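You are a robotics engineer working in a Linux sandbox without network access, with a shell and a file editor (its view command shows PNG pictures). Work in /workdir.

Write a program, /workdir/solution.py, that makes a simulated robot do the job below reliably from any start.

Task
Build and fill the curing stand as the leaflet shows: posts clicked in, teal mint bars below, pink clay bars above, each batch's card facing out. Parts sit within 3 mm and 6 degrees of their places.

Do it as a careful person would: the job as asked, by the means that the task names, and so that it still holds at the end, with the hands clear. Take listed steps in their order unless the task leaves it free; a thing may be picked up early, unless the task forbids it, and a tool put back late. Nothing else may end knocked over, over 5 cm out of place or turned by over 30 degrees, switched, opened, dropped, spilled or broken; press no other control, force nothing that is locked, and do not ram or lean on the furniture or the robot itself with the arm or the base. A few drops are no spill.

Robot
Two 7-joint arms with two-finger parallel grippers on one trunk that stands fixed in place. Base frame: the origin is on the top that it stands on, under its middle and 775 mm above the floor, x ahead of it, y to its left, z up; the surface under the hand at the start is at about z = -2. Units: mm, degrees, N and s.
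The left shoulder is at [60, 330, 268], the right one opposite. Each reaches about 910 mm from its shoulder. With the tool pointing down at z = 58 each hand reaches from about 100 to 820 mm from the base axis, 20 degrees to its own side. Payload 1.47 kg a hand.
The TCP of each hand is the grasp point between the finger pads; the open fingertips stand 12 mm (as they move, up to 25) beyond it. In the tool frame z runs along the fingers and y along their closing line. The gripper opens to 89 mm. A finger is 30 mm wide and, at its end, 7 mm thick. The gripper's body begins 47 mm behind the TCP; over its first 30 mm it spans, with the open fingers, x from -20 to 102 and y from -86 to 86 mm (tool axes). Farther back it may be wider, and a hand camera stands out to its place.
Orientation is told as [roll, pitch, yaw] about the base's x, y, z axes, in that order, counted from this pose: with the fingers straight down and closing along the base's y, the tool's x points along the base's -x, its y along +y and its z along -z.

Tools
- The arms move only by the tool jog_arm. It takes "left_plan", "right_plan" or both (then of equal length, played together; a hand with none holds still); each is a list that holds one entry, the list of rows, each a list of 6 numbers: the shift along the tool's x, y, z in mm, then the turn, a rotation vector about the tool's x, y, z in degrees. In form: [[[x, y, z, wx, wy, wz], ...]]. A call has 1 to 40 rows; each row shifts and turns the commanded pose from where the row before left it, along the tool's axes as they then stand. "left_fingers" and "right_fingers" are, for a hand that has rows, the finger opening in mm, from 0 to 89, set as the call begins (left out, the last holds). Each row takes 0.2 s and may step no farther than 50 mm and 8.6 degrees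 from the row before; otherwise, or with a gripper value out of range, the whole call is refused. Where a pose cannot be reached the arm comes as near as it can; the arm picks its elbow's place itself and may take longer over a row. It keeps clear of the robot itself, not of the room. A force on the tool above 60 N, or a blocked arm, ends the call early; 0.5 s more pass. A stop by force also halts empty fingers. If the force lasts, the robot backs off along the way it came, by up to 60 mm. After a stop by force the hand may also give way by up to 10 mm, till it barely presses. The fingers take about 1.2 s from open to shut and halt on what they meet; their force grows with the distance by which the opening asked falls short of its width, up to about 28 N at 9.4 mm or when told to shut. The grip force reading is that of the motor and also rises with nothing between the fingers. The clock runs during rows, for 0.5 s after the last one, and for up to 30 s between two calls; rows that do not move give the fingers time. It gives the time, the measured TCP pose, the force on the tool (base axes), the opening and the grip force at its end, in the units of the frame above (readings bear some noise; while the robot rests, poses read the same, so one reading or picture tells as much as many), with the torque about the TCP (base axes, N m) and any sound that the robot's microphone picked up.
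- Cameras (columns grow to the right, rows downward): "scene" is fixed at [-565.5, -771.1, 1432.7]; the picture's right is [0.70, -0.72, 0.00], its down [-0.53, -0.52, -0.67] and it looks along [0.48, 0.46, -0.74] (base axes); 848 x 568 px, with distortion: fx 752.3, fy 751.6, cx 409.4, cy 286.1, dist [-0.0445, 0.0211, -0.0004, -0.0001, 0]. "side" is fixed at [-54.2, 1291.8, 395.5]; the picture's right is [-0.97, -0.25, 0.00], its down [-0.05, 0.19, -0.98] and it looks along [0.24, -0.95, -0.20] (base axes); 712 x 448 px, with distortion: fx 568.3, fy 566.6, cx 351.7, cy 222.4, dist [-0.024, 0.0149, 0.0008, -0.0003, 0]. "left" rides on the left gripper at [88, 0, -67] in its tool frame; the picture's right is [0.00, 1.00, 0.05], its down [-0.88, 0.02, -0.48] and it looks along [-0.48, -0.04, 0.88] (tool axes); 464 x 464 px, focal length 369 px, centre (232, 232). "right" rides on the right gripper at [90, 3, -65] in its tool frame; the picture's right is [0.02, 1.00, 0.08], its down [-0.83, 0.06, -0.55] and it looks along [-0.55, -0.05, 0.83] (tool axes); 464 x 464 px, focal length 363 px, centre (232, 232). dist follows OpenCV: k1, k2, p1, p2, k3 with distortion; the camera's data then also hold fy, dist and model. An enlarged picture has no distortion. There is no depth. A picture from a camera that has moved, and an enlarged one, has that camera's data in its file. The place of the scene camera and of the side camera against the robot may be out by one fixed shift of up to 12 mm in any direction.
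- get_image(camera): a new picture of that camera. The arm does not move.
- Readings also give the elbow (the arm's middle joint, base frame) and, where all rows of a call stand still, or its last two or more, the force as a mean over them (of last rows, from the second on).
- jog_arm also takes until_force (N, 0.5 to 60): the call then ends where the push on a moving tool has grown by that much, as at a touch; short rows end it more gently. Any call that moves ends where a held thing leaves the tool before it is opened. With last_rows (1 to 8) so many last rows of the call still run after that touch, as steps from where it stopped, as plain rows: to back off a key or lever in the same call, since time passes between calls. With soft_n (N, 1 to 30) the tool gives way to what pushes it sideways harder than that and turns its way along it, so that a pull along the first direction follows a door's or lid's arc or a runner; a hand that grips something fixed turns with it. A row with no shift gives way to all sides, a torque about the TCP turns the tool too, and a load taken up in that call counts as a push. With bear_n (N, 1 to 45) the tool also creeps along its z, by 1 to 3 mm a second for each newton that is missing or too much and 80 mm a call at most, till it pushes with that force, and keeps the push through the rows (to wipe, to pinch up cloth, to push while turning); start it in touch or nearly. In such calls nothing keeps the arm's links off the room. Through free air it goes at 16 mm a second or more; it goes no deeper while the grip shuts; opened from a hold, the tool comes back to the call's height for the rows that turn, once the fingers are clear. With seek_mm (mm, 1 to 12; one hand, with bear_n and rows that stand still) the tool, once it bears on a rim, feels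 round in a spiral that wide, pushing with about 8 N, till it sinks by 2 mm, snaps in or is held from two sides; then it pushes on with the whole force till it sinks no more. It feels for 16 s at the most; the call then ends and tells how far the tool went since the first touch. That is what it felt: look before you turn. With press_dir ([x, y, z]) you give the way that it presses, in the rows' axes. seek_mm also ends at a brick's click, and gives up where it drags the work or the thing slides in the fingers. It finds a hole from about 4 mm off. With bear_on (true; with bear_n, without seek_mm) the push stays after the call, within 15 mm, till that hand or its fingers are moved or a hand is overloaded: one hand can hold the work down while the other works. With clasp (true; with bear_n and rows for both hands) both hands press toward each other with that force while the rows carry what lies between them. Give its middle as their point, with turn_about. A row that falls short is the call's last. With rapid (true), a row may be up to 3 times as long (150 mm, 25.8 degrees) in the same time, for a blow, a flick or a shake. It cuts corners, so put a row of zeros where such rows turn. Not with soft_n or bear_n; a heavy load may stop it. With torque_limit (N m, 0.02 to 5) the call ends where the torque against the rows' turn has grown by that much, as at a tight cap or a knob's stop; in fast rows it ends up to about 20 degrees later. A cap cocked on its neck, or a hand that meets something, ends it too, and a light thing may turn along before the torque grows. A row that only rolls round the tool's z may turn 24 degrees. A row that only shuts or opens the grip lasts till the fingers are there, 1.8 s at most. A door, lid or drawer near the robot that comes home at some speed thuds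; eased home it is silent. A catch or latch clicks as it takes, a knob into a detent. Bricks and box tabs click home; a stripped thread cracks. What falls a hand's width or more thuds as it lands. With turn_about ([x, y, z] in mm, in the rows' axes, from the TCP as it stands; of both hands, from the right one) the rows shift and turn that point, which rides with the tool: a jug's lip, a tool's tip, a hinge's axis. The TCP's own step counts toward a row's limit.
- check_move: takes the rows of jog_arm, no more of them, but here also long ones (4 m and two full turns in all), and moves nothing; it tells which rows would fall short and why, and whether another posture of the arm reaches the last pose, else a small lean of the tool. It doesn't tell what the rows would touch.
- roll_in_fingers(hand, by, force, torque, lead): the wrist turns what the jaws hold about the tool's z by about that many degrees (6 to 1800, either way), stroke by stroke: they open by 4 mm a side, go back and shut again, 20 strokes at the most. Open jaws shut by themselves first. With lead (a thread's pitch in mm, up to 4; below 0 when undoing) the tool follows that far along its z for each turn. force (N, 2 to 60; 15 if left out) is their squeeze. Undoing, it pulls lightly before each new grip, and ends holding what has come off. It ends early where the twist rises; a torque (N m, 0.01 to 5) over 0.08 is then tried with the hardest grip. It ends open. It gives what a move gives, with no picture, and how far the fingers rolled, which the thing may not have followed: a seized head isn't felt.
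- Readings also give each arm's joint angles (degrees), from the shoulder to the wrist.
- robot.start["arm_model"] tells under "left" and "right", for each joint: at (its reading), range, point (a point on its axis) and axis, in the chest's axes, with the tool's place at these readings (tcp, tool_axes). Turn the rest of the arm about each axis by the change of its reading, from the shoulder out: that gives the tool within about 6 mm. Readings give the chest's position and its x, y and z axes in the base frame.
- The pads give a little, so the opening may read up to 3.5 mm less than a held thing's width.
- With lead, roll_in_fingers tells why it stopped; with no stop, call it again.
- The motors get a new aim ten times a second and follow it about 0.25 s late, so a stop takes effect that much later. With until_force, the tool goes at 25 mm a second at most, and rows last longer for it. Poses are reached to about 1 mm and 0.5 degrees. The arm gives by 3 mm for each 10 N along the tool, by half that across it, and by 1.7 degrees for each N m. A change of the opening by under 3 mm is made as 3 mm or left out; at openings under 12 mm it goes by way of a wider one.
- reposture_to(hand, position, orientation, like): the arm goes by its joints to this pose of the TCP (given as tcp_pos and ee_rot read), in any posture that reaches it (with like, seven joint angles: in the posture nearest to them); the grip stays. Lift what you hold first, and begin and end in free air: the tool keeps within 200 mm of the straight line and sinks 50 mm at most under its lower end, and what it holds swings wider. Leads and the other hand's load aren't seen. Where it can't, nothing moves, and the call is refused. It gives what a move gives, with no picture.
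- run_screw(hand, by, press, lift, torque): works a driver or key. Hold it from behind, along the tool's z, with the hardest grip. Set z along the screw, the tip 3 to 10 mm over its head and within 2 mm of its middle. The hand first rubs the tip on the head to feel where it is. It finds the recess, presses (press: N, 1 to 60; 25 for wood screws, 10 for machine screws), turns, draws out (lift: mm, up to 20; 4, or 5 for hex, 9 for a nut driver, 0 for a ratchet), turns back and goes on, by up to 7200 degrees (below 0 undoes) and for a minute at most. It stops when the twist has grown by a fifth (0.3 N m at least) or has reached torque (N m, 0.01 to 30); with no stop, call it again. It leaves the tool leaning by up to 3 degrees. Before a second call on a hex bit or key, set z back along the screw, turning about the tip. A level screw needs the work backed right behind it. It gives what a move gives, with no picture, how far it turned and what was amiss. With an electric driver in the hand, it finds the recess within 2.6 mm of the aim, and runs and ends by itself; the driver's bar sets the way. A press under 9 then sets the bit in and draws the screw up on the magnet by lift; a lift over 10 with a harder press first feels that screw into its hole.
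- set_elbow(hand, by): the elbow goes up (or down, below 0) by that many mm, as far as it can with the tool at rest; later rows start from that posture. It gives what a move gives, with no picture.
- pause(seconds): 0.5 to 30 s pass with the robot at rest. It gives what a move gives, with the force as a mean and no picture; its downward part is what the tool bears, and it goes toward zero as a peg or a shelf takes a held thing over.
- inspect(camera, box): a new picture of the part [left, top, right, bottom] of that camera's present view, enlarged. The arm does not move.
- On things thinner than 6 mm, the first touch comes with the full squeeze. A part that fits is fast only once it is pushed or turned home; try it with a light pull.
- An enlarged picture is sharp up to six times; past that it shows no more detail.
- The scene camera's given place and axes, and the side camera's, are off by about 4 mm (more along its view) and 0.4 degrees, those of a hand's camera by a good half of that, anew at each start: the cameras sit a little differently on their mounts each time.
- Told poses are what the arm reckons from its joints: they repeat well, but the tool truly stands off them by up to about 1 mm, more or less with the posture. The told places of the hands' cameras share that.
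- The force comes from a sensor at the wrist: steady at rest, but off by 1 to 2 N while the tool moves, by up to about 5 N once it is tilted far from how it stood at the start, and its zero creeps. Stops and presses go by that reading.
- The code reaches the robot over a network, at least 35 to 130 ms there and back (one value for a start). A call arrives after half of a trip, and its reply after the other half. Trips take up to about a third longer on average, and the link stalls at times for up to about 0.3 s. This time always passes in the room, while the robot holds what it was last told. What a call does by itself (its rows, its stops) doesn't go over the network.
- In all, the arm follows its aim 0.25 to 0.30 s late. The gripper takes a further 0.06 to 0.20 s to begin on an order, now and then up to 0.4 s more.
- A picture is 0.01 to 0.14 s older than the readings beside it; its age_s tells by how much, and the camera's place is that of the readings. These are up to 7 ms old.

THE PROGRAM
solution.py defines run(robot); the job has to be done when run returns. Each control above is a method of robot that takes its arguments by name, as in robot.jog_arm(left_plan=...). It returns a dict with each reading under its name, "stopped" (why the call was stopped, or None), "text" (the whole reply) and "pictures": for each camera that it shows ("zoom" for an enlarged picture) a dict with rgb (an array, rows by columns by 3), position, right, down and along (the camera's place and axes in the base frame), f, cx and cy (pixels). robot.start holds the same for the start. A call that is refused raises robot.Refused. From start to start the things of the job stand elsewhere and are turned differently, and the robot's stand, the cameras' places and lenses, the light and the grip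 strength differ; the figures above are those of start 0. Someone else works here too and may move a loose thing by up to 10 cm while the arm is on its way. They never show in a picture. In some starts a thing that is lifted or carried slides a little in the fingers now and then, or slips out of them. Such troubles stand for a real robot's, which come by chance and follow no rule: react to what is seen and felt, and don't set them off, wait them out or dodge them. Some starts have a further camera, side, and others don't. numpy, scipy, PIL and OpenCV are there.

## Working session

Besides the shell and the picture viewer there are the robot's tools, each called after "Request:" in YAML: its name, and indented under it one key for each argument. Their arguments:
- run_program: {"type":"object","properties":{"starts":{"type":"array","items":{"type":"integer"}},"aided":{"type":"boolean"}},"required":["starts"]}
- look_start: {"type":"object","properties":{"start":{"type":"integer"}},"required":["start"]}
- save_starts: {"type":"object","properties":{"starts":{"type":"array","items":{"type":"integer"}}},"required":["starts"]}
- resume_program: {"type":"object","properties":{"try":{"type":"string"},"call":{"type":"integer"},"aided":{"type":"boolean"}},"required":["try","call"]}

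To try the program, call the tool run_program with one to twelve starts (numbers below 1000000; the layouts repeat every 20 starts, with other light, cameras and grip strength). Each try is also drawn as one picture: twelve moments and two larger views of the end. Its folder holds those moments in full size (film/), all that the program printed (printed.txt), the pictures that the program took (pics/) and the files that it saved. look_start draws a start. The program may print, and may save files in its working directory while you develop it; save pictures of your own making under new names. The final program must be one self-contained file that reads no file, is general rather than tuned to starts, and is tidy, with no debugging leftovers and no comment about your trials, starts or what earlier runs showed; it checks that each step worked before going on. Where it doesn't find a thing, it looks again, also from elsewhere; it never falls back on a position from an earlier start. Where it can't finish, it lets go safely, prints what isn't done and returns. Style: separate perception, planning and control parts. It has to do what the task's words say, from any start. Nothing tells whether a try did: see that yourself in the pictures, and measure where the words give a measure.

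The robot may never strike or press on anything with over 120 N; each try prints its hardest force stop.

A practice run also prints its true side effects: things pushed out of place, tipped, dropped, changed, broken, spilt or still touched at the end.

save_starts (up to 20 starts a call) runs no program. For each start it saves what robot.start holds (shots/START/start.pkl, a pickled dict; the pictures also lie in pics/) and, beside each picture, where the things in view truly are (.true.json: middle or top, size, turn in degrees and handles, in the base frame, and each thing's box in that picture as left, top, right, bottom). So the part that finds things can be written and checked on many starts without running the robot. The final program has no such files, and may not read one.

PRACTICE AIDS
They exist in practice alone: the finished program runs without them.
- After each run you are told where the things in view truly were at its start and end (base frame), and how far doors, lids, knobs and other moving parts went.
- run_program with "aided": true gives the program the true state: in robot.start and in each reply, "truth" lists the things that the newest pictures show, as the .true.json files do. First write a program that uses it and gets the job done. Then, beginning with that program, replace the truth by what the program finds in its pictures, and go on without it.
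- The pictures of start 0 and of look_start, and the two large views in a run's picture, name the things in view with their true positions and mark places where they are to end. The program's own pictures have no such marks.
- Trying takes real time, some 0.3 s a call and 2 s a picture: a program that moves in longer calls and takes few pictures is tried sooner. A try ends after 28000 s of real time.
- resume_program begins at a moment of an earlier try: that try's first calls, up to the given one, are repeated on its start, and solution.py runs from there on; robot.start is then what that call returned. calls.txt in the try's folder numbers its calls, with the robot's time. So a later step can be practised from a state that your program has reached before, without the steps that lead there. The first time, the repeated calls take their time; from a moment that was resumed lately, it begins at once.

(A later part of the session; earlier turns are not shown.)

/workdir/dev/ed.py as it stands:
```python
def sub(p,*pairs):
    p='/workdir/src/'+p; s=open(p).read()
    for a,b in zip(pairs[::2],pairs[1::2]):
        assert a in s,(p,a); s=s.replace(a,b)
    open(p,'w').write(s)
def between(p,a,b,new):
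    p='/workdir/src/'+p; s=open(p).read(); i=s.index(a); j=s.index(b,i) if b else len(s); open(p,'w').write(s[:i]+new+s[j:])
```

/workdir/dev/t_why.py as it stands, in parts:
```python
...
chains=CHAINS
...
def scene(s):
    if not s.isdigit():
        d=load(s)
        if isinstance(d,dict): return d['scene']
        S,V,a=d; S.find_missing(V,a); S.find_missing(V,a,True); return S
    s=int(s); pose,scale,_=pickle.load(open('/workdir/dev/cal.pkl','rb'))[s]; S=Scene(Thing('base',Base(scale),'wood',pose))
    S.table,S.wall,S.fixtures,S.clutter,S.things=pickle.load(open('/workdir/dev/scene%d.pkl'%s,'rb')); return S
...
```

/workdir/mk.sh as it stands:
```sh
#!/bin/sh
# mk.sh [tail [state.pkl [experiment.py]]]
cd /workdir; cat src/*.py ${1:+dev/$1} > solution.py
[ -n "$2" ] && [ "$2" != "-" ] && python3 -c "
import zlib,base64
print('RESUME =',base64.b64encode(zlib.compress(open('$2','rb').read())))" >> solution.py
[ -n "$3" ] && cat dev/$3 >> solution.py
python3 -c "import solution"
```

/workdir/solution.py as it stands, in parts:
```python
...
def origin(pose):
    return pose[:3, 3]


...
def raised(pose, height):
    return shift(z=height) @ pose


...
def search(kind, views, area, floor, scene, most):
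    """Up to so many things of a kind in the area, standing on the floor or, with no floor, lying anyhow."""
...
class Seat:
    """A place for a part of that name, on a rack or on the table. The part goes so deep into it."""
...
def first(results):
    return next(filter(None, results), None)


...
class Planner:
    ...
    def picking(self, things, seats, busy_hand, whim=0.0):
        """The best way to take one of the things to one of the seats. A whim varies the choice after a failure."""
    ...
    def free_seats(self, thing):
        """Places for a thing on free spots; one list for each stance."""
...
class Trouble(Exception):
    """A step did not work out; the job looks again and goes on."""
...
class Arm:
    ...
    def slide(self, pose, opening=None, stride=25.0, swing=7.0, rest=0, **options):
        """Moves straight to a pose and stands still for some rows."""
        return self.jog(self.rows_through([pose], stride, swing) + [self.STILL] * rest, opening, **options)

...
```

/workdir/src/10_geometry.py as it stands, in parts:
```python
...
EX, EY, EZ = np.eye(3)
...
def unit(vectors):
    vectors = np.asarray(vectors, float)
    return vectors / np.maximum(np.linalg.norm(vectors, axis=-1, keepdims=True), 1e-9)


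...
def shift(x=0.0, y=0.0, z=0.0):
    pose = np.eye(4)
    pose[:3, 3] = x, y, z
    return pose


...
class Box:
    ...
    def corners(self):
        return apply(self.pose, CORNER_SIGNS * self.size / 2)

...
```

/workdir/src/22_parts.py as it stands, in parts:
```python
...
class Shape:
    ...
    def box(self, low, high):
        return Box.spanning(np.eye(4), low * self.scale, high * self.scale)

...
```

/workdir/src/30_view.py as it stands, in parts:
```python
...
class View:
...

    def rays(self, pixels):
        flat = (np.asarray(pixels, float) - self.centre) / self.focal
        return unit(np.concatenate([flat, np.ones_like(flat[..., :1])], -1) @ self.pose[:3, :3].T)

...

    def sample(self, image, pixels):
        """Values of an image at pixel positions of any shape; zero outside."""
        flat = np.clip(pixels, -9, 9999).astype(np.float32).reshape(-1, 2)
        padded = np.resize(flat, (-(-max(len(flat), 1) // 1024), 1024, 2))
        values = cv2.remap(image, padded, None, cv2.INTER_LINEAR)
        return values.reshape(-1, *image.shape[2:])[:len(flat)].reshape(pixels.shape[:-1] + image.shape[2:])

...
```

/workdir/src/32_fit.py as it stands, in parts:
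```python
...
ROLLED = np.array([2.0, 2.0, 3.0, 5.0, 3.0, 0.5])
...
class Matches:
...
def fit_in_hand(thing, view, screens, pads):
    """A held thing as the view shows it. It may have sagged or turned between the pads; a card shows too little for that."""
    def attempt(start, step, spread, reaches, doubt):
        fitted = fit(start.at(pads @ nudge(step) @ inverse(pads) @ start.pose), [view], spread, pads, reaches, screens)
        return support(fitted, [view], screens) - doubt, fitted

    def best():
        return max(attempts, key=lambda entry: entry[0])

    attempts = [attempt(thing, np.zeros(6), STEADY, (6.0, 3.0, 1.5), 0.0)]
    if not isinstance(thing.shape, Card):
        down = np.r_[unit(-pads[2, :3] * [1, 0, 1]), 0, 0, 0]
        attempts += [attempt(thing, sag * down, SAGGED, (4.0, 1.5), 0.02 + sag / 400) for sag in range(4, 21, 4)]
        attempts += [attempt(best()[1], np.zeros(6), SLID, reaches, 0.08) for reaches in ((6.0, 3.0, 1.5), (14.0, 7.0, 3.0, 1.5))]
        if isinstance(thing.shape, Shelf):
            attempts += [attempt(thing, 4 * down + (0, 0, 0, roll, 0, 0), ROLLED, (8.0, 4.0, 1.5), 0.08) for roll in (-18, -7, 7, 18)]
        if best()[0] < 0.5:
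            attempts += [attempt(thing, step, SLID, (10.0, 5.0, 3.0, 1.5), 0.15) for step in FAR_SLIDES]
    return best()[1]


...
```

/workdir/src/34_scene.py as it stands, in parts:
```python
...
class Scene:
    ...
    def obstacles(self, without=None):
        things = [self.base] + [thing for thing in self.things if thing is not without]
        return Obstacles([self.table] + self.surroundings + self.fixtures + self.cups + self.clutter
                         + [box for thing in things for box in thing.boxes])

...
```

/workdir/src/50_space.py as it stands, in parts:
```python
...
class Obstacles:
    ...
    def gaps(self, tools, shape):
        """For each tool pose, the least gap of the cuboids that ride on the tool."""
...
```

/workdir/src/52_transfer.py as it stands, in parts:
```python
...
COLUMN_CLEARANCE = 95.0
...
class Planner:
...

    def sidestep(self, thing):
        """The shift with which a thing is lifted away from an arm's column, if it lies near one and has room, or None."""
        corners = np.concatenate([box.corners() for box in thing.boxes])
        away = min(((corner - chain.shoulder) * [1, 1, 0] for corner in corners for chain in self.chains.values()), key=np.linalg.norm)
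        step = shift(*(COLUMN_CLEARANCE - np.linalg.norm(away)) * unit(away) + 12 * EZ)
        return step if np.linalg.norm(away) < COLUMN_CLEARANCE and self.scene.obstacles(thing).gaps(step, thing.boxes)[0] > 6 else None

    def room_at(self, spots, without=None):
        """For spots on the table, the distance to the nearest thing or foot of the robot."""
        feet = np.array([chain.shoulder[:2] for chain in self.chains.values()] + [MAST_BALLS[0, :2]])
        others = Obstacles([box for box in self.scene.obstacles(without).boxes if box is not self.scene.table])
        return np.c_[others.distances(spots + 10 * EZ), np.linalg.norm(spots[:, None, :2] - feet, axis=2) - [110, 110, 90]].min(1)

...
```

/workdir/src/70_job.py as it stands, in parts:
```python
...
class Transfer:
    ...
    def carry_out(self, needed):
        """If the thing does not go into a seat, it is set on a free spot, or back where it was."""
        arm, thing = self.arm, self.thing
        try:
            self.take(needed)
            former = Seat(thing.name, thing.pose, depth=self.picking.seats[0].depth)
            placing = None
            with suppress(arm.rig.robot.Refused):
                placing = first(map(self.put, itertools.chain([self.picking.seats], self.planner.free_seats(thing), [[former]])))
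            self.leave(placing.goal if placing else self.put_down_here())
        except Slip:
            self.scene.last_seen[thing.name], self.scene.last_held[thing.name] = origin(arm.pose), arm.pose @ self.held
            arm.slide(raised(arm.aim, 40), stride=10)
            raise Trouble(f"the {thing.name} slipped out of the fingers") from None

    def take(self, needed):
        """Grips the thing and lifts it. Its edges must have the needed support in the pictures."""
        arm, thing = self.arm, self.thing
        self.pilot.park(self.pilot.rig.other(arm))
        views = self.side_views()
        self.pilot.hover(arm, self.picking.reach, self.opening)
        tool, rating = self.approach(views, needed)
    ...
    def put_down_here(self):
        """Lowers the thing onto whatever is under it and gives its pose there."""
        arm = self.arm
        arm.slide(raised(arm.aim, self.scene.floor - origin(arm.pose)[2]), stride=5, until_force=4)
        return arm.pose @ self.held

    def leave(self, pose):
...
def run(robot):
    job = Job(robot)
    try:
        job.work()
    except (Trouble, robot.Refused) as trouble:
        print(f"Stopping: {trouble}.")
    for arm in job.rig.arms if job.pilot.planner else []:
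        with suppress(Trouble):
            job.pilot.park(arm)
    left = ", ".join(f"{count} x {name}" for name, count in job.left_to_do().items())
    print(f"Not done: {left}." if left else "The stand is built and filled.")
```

```bash
cd /workdir && head -30 runs/039_start49/printed.txt | cut -c1-200; cat dev/sum.py; cat src/00_head.py src/10_geometry.py src/31_colours.py src/54_stroke.py
```

```text
TAKE upper shelf left [ 201. -149.   -8.] w25 slant 0 cost 3.2 call 391 t 0 real 2
   fit1 approach upper shelf 1 0.89 [ 1.  -0.4  0.8 -0.  -0.  -0. ] err [-0.6  1.4 -0.4] tilt 0
   close upper shelf 0.73 needed 0.77 LOW
   fit2 approach upper shelf 1 0.90 [-0.1 -0.   0.3 -0.  -0.  -0. ] err [-0.6  1.3 -0.1] tilt 0
   fit3 put upper shelf 1 0.75 [-0.   0.3 -0.2 -0.1  0.2 -0.1] err [0.3 0.3 0.1] tilt 0
   rack [-0.3  0.1  0.1 -0.   0.   0.1] 0.88
   touch touch_down rest [ 1.  -0.5  5.5] F [-0.3  0.3  0.2] w 25.2
   seat True [ 0.6 -0.9 -0.5 -0.3  0.   0.1] F [-0.3  0.3  0.2]
   fit4 leave upper shelf 1 0.80 [-1.   0.4  0.5  0.   0.   0.1] err [ 0.4  0.3 -0.2] tilt 0
TAKE clay bar right [ 455. -418.   21.] w73 slant 0 cost 0.9 call 415 t 717.0 real 53
   fit5 approach clay bar 1 0.83 [ 0.   0.   0.2  0.  -0.2 -0.1] err [-0.3 -0.3 -0.5] tilt 0
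   fit6 approach clay bar 1 0.90 [ 0.4 -0.4  0.8  0.   0.  -0.1] err [-0.2  0.3 -0.5] tilt 0
   close clay bar 0.80 needed 0.71 
   fit7 put clay bar 1 0.85 [-0.2  0.1  0.6  0.   0.7  0. ] err [-0.1 -0.3  0.9] tilt 0
   rack [ 0.4 -0.1  0.1  0.  -0.   0. ] 0.65
   touch touch_down rest [ 0.4 -0.1  6.2] F [ 0.1 -0.2  0.9] w 73.6
   seat True [-0.1 -0.7 -1.2 -0.1 -0.1 -0.1] F [ 0.1 -0.2  0.9]
   fit8 leave clay bar 1 0.87 [ 0.2 -1.1  0.1  0.  -0.1  0.1] err [-0.2  0.3 -0.5] tilt 0
TAKE clay bar right [ 469. -512.   21.] w73 slant 0 cost 0.4 call 435 t 752.6 real 88
   fit9 approach clay bar 1 0.92 [-0.1  0.5  0.3  0.  -0.1 -0.1] err [-0.5  0.6 -0.3] tilt 0
   fit10 approach clay card 1 0.89 [-0.5 -0.1  0.9  3.2  0.   0. ] err [-0.6  0.   0.6] tilt 0
   close clay bar 0.86 needed 0.80 
   fit11 put clay bar 1 0.91 [-0.2  0.2  0.3  0.   0.6  0. ] err [-0.1  0.8 -0. ] tilt 0
   rack [ 0.3  0.2  0.   0.  -0.   0.1] 0.60
   touch touch_down rest [-0.1  0.2  6.1] F [ 0.2 -0.4  0.9] w 73.6
   seat True [ 0.1 -0.1 -1.1 -0.  -0.   0.1] F [ 0.2 -0.4  0.9]
   fit12 leave clay bar 1 0.86 [ 0.9  0.8  0.  -0.1 -0.1  0.3] err [ 0.6  0.2 -0.7] tilt 1
TAKE clay bar right [ 353. -208.   22.] w26 slant 1 cost 0.4 call 453 t 782.7 real 121
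   fit13 approach clay bar 1 0.93 [-0.5 -0.  -0.3 -0.1 -0.  -0.1] err [-0.8 -0.2 -0.3] tilt 0
   close clay bar 0.90 needed 0.81 
import sys,re,glob
for d in sorted((x for a in sys.argv[1:] for x in glob.glob('/workdir/runs/%s*'%a)),key=lambda x:(x.split('_')[0],int(x.split('start')[1]))):
    print('==',d.split('/')[-1]); take=''; last=[]
    for l in open(d+'/printed.txt'):
        l=re.sub(r' +',' ',l.rstrip()).replace('-0.','0.') if False else re.sub(r' +',' ',l.rstrip())
        if not l.strip(): continue
        show=True
        if l.startswith('TAKE'): take=l; show=False
        elif re.match(r' fit\d',l):
            m=re.match(r' fit\d+ (\w+) ([a-z ]+) (\d+) (-?[\d.]+) \[(.*?)\](?: err \[(.*?)\] tilt (\d+))?',l); r=float(m[4]); st=[abs(float(x)) for x in m[5].split()]
            e=max([abs(float(x)) for x in m[6].split()]) if m[6] else 0
            show=m[1]!='update' and (r<.55 or max(st[:5])>5 or e>2.2 or (m[1]=='leave' and m[7] and 177>int(m[7])>3))
        elif l.startswith(' close'): show='LOW' in l and float(l.split()[-4])<0.5
        elif l.startswith(' seek'): show=False
        elif l.startswith(' press'): show=int(l.split()[5])>7
        elif l.startswith(' rack'): show=max(abs(float(x)) for x in l[l.index('[')+1:l.index(']')].split())>1.8
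        elif l.startswith(' touch'): show='take' in l
        elif l.startswith(' seat'): show='False' in l or abs(float(l[l.index('[')+1:].split()[2]))>3
        elif l.startswith(' !!'): show="['heard: snap']" not in l and 'it sank' not in l
        elif l.startswith(' searched'): show='missing {}' not in l
        elif l.startswith((' saved','SCENE','Looking again')): show=False
        if show:
            if take and not l.startswith(('END','The st')): print(take[:take.index(' t ')]); take=''
            key=re.sub(r'[-\d.]+','',l)
            if last[-12:].count(key)<2: print(l[:160].replace('; the commanded pose is now the measured one',''))
            last.append(key)
"""Builds and fills the soap curing stand with two arms.

The leaflet's order is kept: mint bars and mint card, posts, upper shelf, clay bars, clay card.
The file has five parts: geometry, part models, perception, planning and control.
Lengths are in mm, angles in degrees, and a pose is a 4 x 4 matrix in the base frame.
"""
import itertools
from contextlib import contextmanager, suppress
from dataclasses import dataclass, field
from functools import cached_property

import cv2
import numpy as np
from scipy import ndimage
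from scipy.optimize import least_squares
from scipy.sparse import csgraph
from scipy.spatial.transform import Rotation

# ======================================================================================
# Geometry
# ======================================================================================

HANDS = ("left", "right")
EX, EY, EZ = np.eye(3)
TOOL_DOWN = np.diag([-1.0, 1.0, -1.0, 1.0])
CORNER_SIGNS = np.array(list(itertools.product((-1.0, 1.0), repeat=3)))


def unit(vectors):
    vectors = np.asarray(vectors, float)
    return vectors / np.maximum(np.linalg.norm(vectors, axis=-1, keepdims=True), 1e-9)


def wrap(angle, period=360.0):
    return (angle + period / 2) % period - period / 2


def heading(vector):
    return float(np.degrees(np.arctan2(vector[1], vector[0])))


def shift(x=0.0, y=0.0, z=0.0):
    pose = np.eye(4)
    pose[:3, 3] = x, y, z
    return pose


def turn(x=0.0, y=0.0, z=0.0):
    """The pose that turns by a rotation vector."""
    pose = np.eye(4)
    pose[:3, :3] = cv2.Rodrigues(np.radians(np.array([x, y, z], float)))[0]
    return pose


def turn_about(point, x=0.0, y=0.0, z=0.0):
    return shift(*point) @ turn(x, y, z) @ shift(*-point)


def nudge(step):
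    """The pose for three shifts and a rotation vector."""
    return shift(*step[:3]) @ turn(*step[3:6])


def inverse(pose):
    result = np.eye(4)
    result[:3, :3] = pose[:3, :3].T
    result[:3, 3] = -pose[:3, :3].T @ pose[:3, 3]
    return result


def step_between(start, end):
    """The six numbers for which start @ nudge(step) is end."""
    relative = inverse(start) @ end
    return np.r_[relative[:3, 3], Rotation.from_matrix(relative[:3, :3]).as_rotvec(degrees=True)]


def blend(start, end, share):
    return start @ nudge(share * step_between(start, end))


def apply(pose, points):
    return np.asarray(points, float) @ pose[:3, :3].T + pose[:3, 3]


def origin(pose):
    return pose[:3, 3]


def level_pose(position, yaw):
    return shift(*position) @ turn(z=yaw)


def levelled(pose):
    return level_pose(origin(pose), heading(pose[:3, 0]))


def tool_pose(position, yaw, pitch=0.0):
    """Fingers down; a positive pitch brings the hand's camera to look more steeply down."""
    return level_pose(position, yaw) @ turn(y=pitch) @ TOOL_DOWN


def raised(pose, height):
    return shift(z=height) @ pose


def angle_between(a, b):
    return float(np.degrees(np.arccos(np.clip(unit(a) @ unit(b), -1.0, 1.0))))


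@dataclass(eq=False)
class Box:
    """A cuboid around the origin of its pose."""
    pose: np.ndarray
    size: np.ndarray

    @classmethod
    def spanning(cls, frame, low, high):
        low, high = np.array(low, float), np.array(high, float)
        return cls(frame @ shift(*(low + high) / 2), abs(high - low))

    def corners(self):
        return apply(self.pose, CORNER_SIGNS * self.size / 2)

    def distance(self, points):
        """Signed distance of points from the surface."""
        beyond = abs((points - origin(self.pose)) @ self.pose[:3, :3]) - self.size / 2
        return np.linalg.norm(np.maximum(beyond, 0), axis=-1) + np.minimum(beyond.max(-1), 0)

    def surface(self, spacing):
        """Points that cover the faces."""
        axes = [np.linspace(-1, 1, max(2, int(np.ceil(side / spacing)) + 1)) for side in self.size]
        grid = np.stack(np.meshgrid(*axes, indexing="ij"), -1).reshape(-1, 3)
        return apply(self.pose, grid[abs(grid).max(1) == 1] * self.size / 2)

    def grown(self, margin):
        return Box(self.pose, self.size + 2 * margin)

    def moved(self, pose):
        return Box(pose @ self.pose, self.size)


def stack_boxes(boxes):
    return (np.array([box.pose for box in boxes]).reshape(-1, 4, 4),
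            np.array([box.size / 2 for box in boxes]).reshape(-1, 3))


def ramp(values, zero, one):
    return np.clip((values - zero) / (one - zero), 0, 1).astype(np.float32)


class Colours:
    """How well each pixel fits each material, once the grey table has set the white balance."""

    def __init__(self, rgb, clear):
        logs = np.log(cv2.GaussianBlur(rgb.astype(np.float32), (0, 0), 0.8) + 6)
        tint, light = -np.diff(logs, axis=2), logs.mean(2)
        used = clear[::4, ::4] > 0
        tints, lights, cast = tint[::4, ::4][used], light[::4, ::4][used], np.zeros(2)
        for radius in (0.3, 0.15, 0.1):
            apart = np.linalg.norm(tints - cast, axis=1)
            grey = apart <= max(radius, np.percentile(apart, 2))
            cast = np.median(tints[grey], 0)
        self.red, self.yellow = np.moveaxis(tint - cast, 2, 0)
        self.light = light - float(min(np.percentile(lights[grey], 30), np.log(105)))
        self.chroma = np.hypot(self.red, self.yellow)

    @cached_property
    def table(self):
        return ramp(self.chroma, 0.17, 0.09) * ramp(self.light, 0.75, 0.5)

    @cached_property
    def white(self):
        return ramp(self.chroma, 0.27, 0.17) * ramp(self.light, 0.45, 0.7)

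    @cached_property
    def mint(self):
        return np.maximum(ramp(self.red, -0.06, -0.22), 0.6 * self.white)

    @cached_property
    def clay(self):
        pink = ramp(self.red, 0.07, 0.18) * ramp(self.yellow - 0.45 * self.red, 0.14, 0.06)
        return np.maximum(pink * ramp(self.light + 2 * self.chroma, 0.3, 0.6), 0.6 * self.white)

    @cached_property
    def wood(self):
        return ramp(self.chroma, 0.14, 0.26) * ramp(self.yellow - 0.8 * self.red, 0.0, 0.1) * ramp(self.red, 0.0, 0.08)

    @cached_property
    def brown(self):
        warm = ramp(self.red, 0.08, 0.18) * ramp(self.yellow - 0.3 * self.red, -0.02, 0.06)
        return warm * ramp(self.light + 1.5 * self.yellow, 0.85, 0.55)

    @cached_property
    def streak(self):
        """Thin pale lines, such as the edge of a card."""
        raised_light = cv2.morphologyEx(self.light, cv2.MORPH_TOPHAT, np.ones((9, 9)))
        return cv2.dilate(ramp(raised_light, 0.15, 0.4) * ramp(self.chroma, 0.4, 0.25), np.ones((2, 2)))

    @cached_property
    def card(self):
        return np.max([self.mint, self.clay, self.white, self.streak], axis=0)

    def evidence(self, colour):
        """From 1 for that colour to -1 for bare table; other things, which may hide it, lie between."""
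        fit = getattr(self, colour)
        return fit - (1 - fit) * (0.3 + 0.7 * self.table)


# ======================================================================================
# Planning: drawing a part to where it can be gripped
# ======================================================================================

@dataclass(eq=False)
class Stroke:
    """The fingertips take a thing along from its start to its goal, while the tool goes from its reach to the end."""
    hand: str
    thing: Thing
    opening: float
    reach: Reach
    end: np.ndarray
    start: np.ndarray
    goal: np.ndarray


class StrokePlanner:
    """Finds a straight stroke toward a free spot or, for a card, toward a place where it overhangs the table's edge."""
    CELL, OPENING, PLAY = 15.0, 28.0, 2.5

    def __init__(self, planner, thing, seats):
        self.planner, self.scene, self.thing = planner, planner.scene, thing
        self.obstacles = self.scene.obstacles(thing)
        self.goals, self.angle = self.overhangs(seats) if isinstance(thing.shape, Card) else (planner.free_spots(thing), 0.0)

    def overhangs(self, seats):
        """The spots along the table's sides from which the card can be taken to a seat, and the turn that it needs."""
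        scene, thing, options = self.scene, self.thing, []
        ys = [*range(-400, 201, 50), apply(inverse(scene.ground), thing.middle)[1]]
        for yaw in (0, 180):
            flat = turn(z=yaw) @ turn(x=90 * np.sign(thing.pose[2, 1]))
            cards = [Thing(thing.name, LyingCard(scene.scale), "card", scene.ground @ shift(*spot) @ flat)
                     for spot in lattice(scene.extent[:, 0] + [7, -7], ys, [1])]
            with scene.without(thing):
                spots = [card.middle for card in cards
                         if self.planner.room_at(card.middle[None])[0] > 40 and self.planner.picking([card], seats, None)]
            angle = wrap(heading(cards[0].pose[:3, 0]) - heading(thing.pose[:3, 0]))
            nearest = min((np.linalg.norm(spot - thing.middle) for spot in spots), default=np.inf)
            options.append((nearest + abs(angle), spots, angle))
        return min(options, key=lambda option: option[0])[1:]

    def way_lengths(self, points):
        """How far it is from each point to a goal, with narrow ways counting more."""
        low, high = self.scene.extent
        xs, ys = (np.arange(start, end + self.CELL, self.CELL) for start, end in zip(low, high))
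        spots = apply(self.scene.ground, lattice(xs, ys, [0]))
        tolls = self.CELL * np.interp(self.planner.room_at(spots, self.thing), [15, 30, 50], [12, 2, 1]).reshape(len(xs), -1)
        lengths = np.min([np.linalg.norm(spots - spot, axis=1) for spot in self.goals], 0).reshape(tolls.shape)
        lengths[lengths > 2 * self.CELL] = 1e6
        for _ in xs:
            lengths = np.minimum(lengths, ndimage.minimum_filter(lengths, 3) + tolls)
        cells = (apply(inverse(self.scene.ground), points)[:, :2] - low) / self.CELL
        return ndimage.map_coordinates(lengths, cells.T, order=1, mode="nearest")

    def moves(self):
        """Level ways for the thing, each with a turn and the angle that is then still to be turned."""
        thing, angle = self.thing, self.angle
        if isinstance(thing.shape, Post):
            ways = apply(turn(z=heading(thing.pose[:3, 2])), lattice(np.arange(-240, 241, 40), (-12, 0, 12), [0]))
        else:
            ways = [apply(turn(z=angle), length * EX) for angle in range(0, 360, 15) for length in (0, 25, 50, 100, 170, 260)]
        inner = self.scene.area(600, rim=-45)
        ways = [way for way in np.unique(ways, axis=0) if inner.distance(thing.middle + way + 20 * EZ) < 0]
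        if isinstance(thing.shape, LyingCard):
            ways += [(spot - thing.middle) * [1, 1, 0] for spot in self.goals if 2 < np.linalg.norm(spot - thing.middle) < 200]
        for way in ways:
            for turned in {np.clip(angle, -most, most) for most in (0, 45, 100)}:
                at_brink = inner.distance(thing.middle + way + 20 * EZ) > 0
                if (way.any() or abs(turned) > 3) and (not at_brink or (turned == angle and abs(angle) < 45)):
                    yield way, turned, abs(angle - turned)

    def drawn(self, pose, way, angle):
        """The poses along a stroke for what starts at this one."""
        return [shift(*share * way) @ turn_about(self.thing.middle, z=share * angle) @ pose for share in np.linspace(0, 1, 11)]

    def settled(self, pose):
        """The pose that the thing has when it comes down from this one to lie on the table."""
        up = max(np.r_[pose[:3, :3].T, -pose[:3, :3].T], key=lambda axis: axis[2])
        pose = turn_about(self.thing.at(pose).middle, *unit(np.cross(up, EZ)) * angle_between(up, EZ)) @ pose
        return raised(pose, self.scene.floor - self.thing.shape.underside(pose))

    def is_free(self, way, angle):
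        """Whether the thing runs into nothing that it does not already touch."""
        gaps = self.obstacles.gaps(self.drawn(raised(self.thing.pose, 4), way, angle), self.thing.shape.boxes)
        return gaps.min() > min(gaps[0] - 1, 2)

    def on_top(self):
        """The opening, and costs and tool poses for setting both fingertips on the thing, in line with its length."""
        thing, box = self.thing, self.thing.boxes[0]
        longest = np.argmax(box.size * (1 - abs(box.pose[2, :3])))
        length, spare = box.pose[:3, longest], (box.size[longest] - self.OPENING) / 2 - 8
        top = thing.middle + np.min(box.size / 2 / np.maximum(abs(box.pose[2, :3]), 0.01)) * EZ
        tips = [(pitch, np.sign(pitch) * PAD_WIDTH / 2) for pitch in PITCHES[:9]]
        tips += itertools.product(PITCHES[:5 if isinstance(thing.shape, Post) else 1], (10, -10))
        return self.OPENING, [(4 * isinstance(thing.shape, Card) + abs(pitch) / 8 + abs(aside) / 20 + abs(along),
                               tool_pose(top + along * spare * length, heading(length) + turned, pitch)
                               @ shift(aside, 0, -fingertip_depth(self.OPENING)))
                              for (pitch, aside), turned, along in itertools.product(tips, (90, -90), (0, 1, -1))]

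    def astride(self, axis):
        """The same for setting the fingertips on the table at both ends of a flat card, with some play."""
        opening, yaw = self.thing.boxes[0].size[axis] + 2 * self.PLAY, heading(self.thing.pose[:3, axis])
        position = [*self.thing.middle[:2], self.scene.floor + fingertip_depth(opening)]
        return opening, [(0.0, tool_pose(position, yaw + turned)) for turned in (90, -90)]

    def touches(self):
        """Cost, hand, tool pose and opening of the best ways to begin a stroke."""
        flat = isinstance(self.thing.shape, LyingCard) and self.thing.middle[2] < self.scene.floor + 4
        for opening, ways in [self.on_top()] + [self.astride(axis) for axis in (0, 2) if flat]:
            tightness = self.planner.tightness([raised(tool, 6) for _, tool in ways], opening, self.obstacles, 0.0)
            ways = sorted(((cost + extra, tool) for (cost, tool), extra in zip(ways, tightness) if np.isfinite(extra)),
                          key=lambda way: way[0])
            for hand in HANDS:
                space = self.planner.space(hand, self.obstacles)
                yield from itertools.islice(((cost, hand, tool, opening) for cost, tool in ways
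                                             if np.isfinite(space.posture([raised(tool, HOVER), tool])[1])), 8)

    def follows(self, tool, opening, way, angle):
        """A card slips under fingertips, and fingers astride it can only turn it or push it along their closing line."""
        if opening == self.OPENING:
            return not isinstance(self.thing.shape, Card) or np.linalg.norm(way) < 60
        return not way.any() or (abs(angle) < 15 and abs(unit(way) @ tool[:3, 1]) > 0.93)

    def best(self, busy_hand, whim):
        thing, planner = self.thing, self.planner
        moves = [move for move in self.moves() if self.is_free(*move[:2])] if self.goals else []
        if not moves:
            return None
        now, *then = self.way_lengths(thing.middle + np.array([np.zeros(3)] + [move[0] for move in moves]))
        gains = [(now - length) / 30 + abs(turned) / 25 + 3 * (length < self.CELL and not rest)
                 for length, (_, turned, rest) in zip(then, moves)]
        options = [(max(gains) - gain + cost + 0.6 * (hand != busy_hand) + whim * CHANCE.random(), (hand, *touch, *move[:2]))
                   for (cost, hand, *touch), (gain, move) in itertools.product(self.touches(), zip(gains, moves))
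                   if gain > 0.3 and self.follows(*touch, *move[:2])]

        def evaluate(least, hand, tool, opening, way, angle):
            # A post rolls sideways under the fingers, and only half as far as they go.
            rolled = (way - way @ thing.pose[:3, 2] * thing.pose[:3, 2]) * [1, 1, 0] * isinstance(thing.shape, Post)
            tools = self.drawn(tool, way + rolled, angle)
            tightness = planner.tightness([raised(pose, 6) for pose in tools], opening, self.obstacles, 0.0).max()
            if not np.isfinite(tightness + planner.stretch(hand, tools[-1])):
                return None
            poses = [raised(tool, HOVER), *tools[::2], raised(tools[-1], HOVER)]
            posture, strain = planner.space(hand, self.obstacles).posture(poses)
            goal = self.settled(self.drawn(thing.pose, way, angle)[-1])
            stroke = Stroke(hand, thing, opening, Reach(tool, posture, strain), tools[-1], thing.pose, goal)
            return least + tightness / 2 + strain, stroke

        return cheapest(options, evaluate)
```

```bash
cd /workdir && python3 - <<'E'
exec(open('/workdir/dev/ed.py').read())
sub('70_job.py','''        arm, thing = self.arm, self.thing
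        try:
            self.take(needed)
            former = Seat(thing.name, thing.pose, depth=self.picking.seats[0].depth)
            placing = None
            with suppress(arm.rig.robot.Refused):
                placing = first(map(self.put, itertools.chain([self.picking.seats], self.planner.free_seats(thing), [[former]])))
            self.leave(placing.goal if placing else self.put_down_here())
        except Slip:
            self.scene.last_seen[thing.name], self.scene.last_held[thing.name] = origin(arm.pose), arm.pose @ self.held
            arm.slide(raised(arm.aim, 40), stride=10)
            raise Trouble(f"the {thing.name} slipped out of the fingers") from None
''','''        arm, thing = self.arm, self.thing
        try:
            self.take_and_put(needed)
        except Slip:
            self.scene.last_seen[thing.name], self.scene.last_held[thing.name] = origin(arm.pose), arm.pose @ self.held
            arm.slide(raised(arm.aim, 40), stride=10)
            raise Trouble(f"the {thing.name} slipped out of the fingers") from None

    def take_and_put(self, needed):
        """If the thing does not go into a seat, it is set on a free spot, back where it was, or else right below."""
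        thing, placing = self.thing, None
        try:
            self.take(needed)
            former = Seat(thing.name, thing.pose, depth=self.picking.seats[0].depth)
            placing = first(map(self.put, itertools.chain([self.picking.seats], self.planner.free_seats(thing), [[former]])))
        finally:
            if self.arm.load:
                self.leave(placing.goal if placing else self.put_down_here())
''','''        """If the thing does not go into a seat, it is set on a free spot, or back where it was."""
''','''        """Where the thing slips out, that place is noted for the search."""
''','''    except (Trouble, robot.Refused) as trouble:
        print(f"Stopping: {trouble}.")
    for arm in job.rig.arms if job.pilot.planner else []:
        with suppress(Trouble):
''','''    except Exception as trouble:
        print(f"Stopping: {trouble}.")
    for arm in job.rig.arms if job.pilot.planner else []:
        with suppress(Trouble, robot.Refused):
''')
E
./mk.sh; cat > dev/unused.py <<'E'
import ast,collections,re
s=open('/workdir/solution.py').read(); t=ast.parse(s)
loads=collections.Counter()
for n in ast.walk(t):
    if isinstance(n,ast.Name) and isinstance(n.ctx,ast.Load): loads[n.id]+=1
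    if isinstance(n,ast.Attribute) and isinstance(n.ctx,ast.Load): loads[n.attr]+=1
for n in ast.walk(t):
    names=[]
    if isinstance(n,(ast.FunctionDef,ast.ClassDef)): names=[n.name]
    elif isinstance(n,(ast.Import,ast.ImportFrom)): names=[a.asname or a.name for a in n.names]
    elif isinstance(n,ast.Name) and isinstance(n.ctx,ast.Store): names=[n.id]
    elif isinstance(n,ast.Attribute) and isinstance(n.ctx,ast.Store): names=[n.attr]
    for x in names:
        if not loads[x] and not x.startswith('_'): print('unused',x,n.lineno)
    if isinstance(n,ast.FunctionDef):
        l={m.id for m in ast.walk(n) if isinstance(m,ast.Name) and isinstance(m.ctx,ast.Load)}
        st={m.id for m in ast.walk(n) if isinstance(m,ast.Name) and isinstance(m.ctx,ast.Store)}|{a.arg for a in n.args.args}
        u=st-l-{'_','self','cls'}
        if u: print('local',n.name,n.lineno,u)
print('long',[(i+1,len(l)) for i,l in enumerate(s.split('\n')) if len(l)>130]); print(len(s.split('\n')))
print([l.strip() for l in s.split('\n') if '#' in l and '====' not in l])
E
python3 dev/unused.py
```

```text
unused least_squares 15
local set_down 2402 {'thing'}
unused run 2749
local pinches 450 {'up'}
local pinches 492 {'up'}
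local pinches 555 {'up'}
local edges 587 {'eye'}
local edges 600 {'eye'}
unused on_level 708
unused pixels_per_mm 712
unused wood 815
unused brown 819
local __init__ 1044 {'layer'}
local study_base 2315 {'close'}
unused layer 1053
unused layer 1055
long [(988, 134), (1809, 135), (1811, 135)]
2760
['# Geometry', '# Models of the robot and the parts', "# Balls that cover an arm: link, centre in the link's frame, radius.", '# Perception: pictures', '# Perception: fitting shapes to the edges in pictures', '# Perception: searching for things', '# Perception: the scene', '# Until the table has been surveyed, the arms keep out of all space in which something may stand.', '# Planning: where the parts belong', '# Planning: free space, postures and routes', '# The robot keeps its own distance between links, so the first 20 mm of that room are doubtful.', '# Planning: how to take a part and how to set it down', '# Planning: drawing a part to where it can be gripped', '# A post rolls sideways under the fingers, and only half as far as they go.', '# Control: arms and cameras', '# Control: putting a held part into its seat', '# Control: the job', '# A post in its socket is checked by touch, when it is pressed home.']
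```

```bash
cd /workdir && python3 - <<'E'
exec(open('/workdir/dev/ed.py').read())
sub('00_head.py','from scipy.optimize import least_squares\n','')
between('30_view.py','    def rays(self, pixels):','    def sample(self','')
sub('32_fit.py','''            attempts += [attempt(thing, 4 * down + (0, 0, 0, roll, 0, 0), ROLLED, (8.0, 4.0, 1.5), 0.08) for roll in (-18, -7, 7, 18)]
''','''            attempts += [attempt(thing, 4 * down + (0, 0, 0, roll, 0, 0), ROLLED, (8.0, 4.0, 1.5), 0.08)
                         for roll in (-18, -7, 7, 18)]
''')
between('52_transfer.py','    def sidestep(self','    def room_at(','''    def sidestep(self, thing):
        """The shift with which a thing is lifted away from an arm's column, if it lies near one and has room, or None."""
        ways = [(corner - chain.shoulder) * [1, 1, 0] for box in thing.boxes for corner in box.corners()
                for chain in self.chains.values()]
        away = min(ways, key=np.linalg.norm)
        lacking = COLUMN_CLEARANCE - np.linalg.norm(away)
        step = shift(*lacking * unit(away) + 12 * EZ)
        return step if lacking > 0 and self.scene.obstacles(thing).gaps(step, thing.boxes)[0] > 6 else None

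''')
E
./mk.sh; python3 dev/unused.py | head -16; ./mk.sh tail_log.py
```

```text
local set_down 2393 {'thing'}
unused run 2740
local pinches 449 {'up'}
local pinches 491 {'up'}
local pinches 554 {'up'}
local edges 586 {'eye'}
local edges 599 {'eye'}
unused wood 803
unused brown 807
local __init__ 1033 {'layer'}
local study_base 2306 {'close'}
unused layer 1042
unused layer 1044
long []
2751
['# Geometry', '# Models of the robot and the parts', "# Balls that cover an arm: link, centre in the link's frame, radius.", '# Perception: pictures', '# Perception: fitting shapes to the edges in pictures', '# Perception: searching for things', '# Perception: the scene', '# Until the table has been surveyed, the arms keep out of all space in which something may stand.', '# Planning: where the parts belong', '# Planning: free space, postures and routes', '# The robot keeps its own distance between links, so the first 20 mm of that room are doubtful.', '# Planning: how to take a part and how to set it down', '# Planning: drawing a part to where it can be gripped', '# A post rolls sideways under the fingers, and only half as far as they go.', '# Control: arms and cameras', '# Control: putting a held part into its seat', '# Control: the job', '# A post in its socket is checked by touch, when it is pressed home.']
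```

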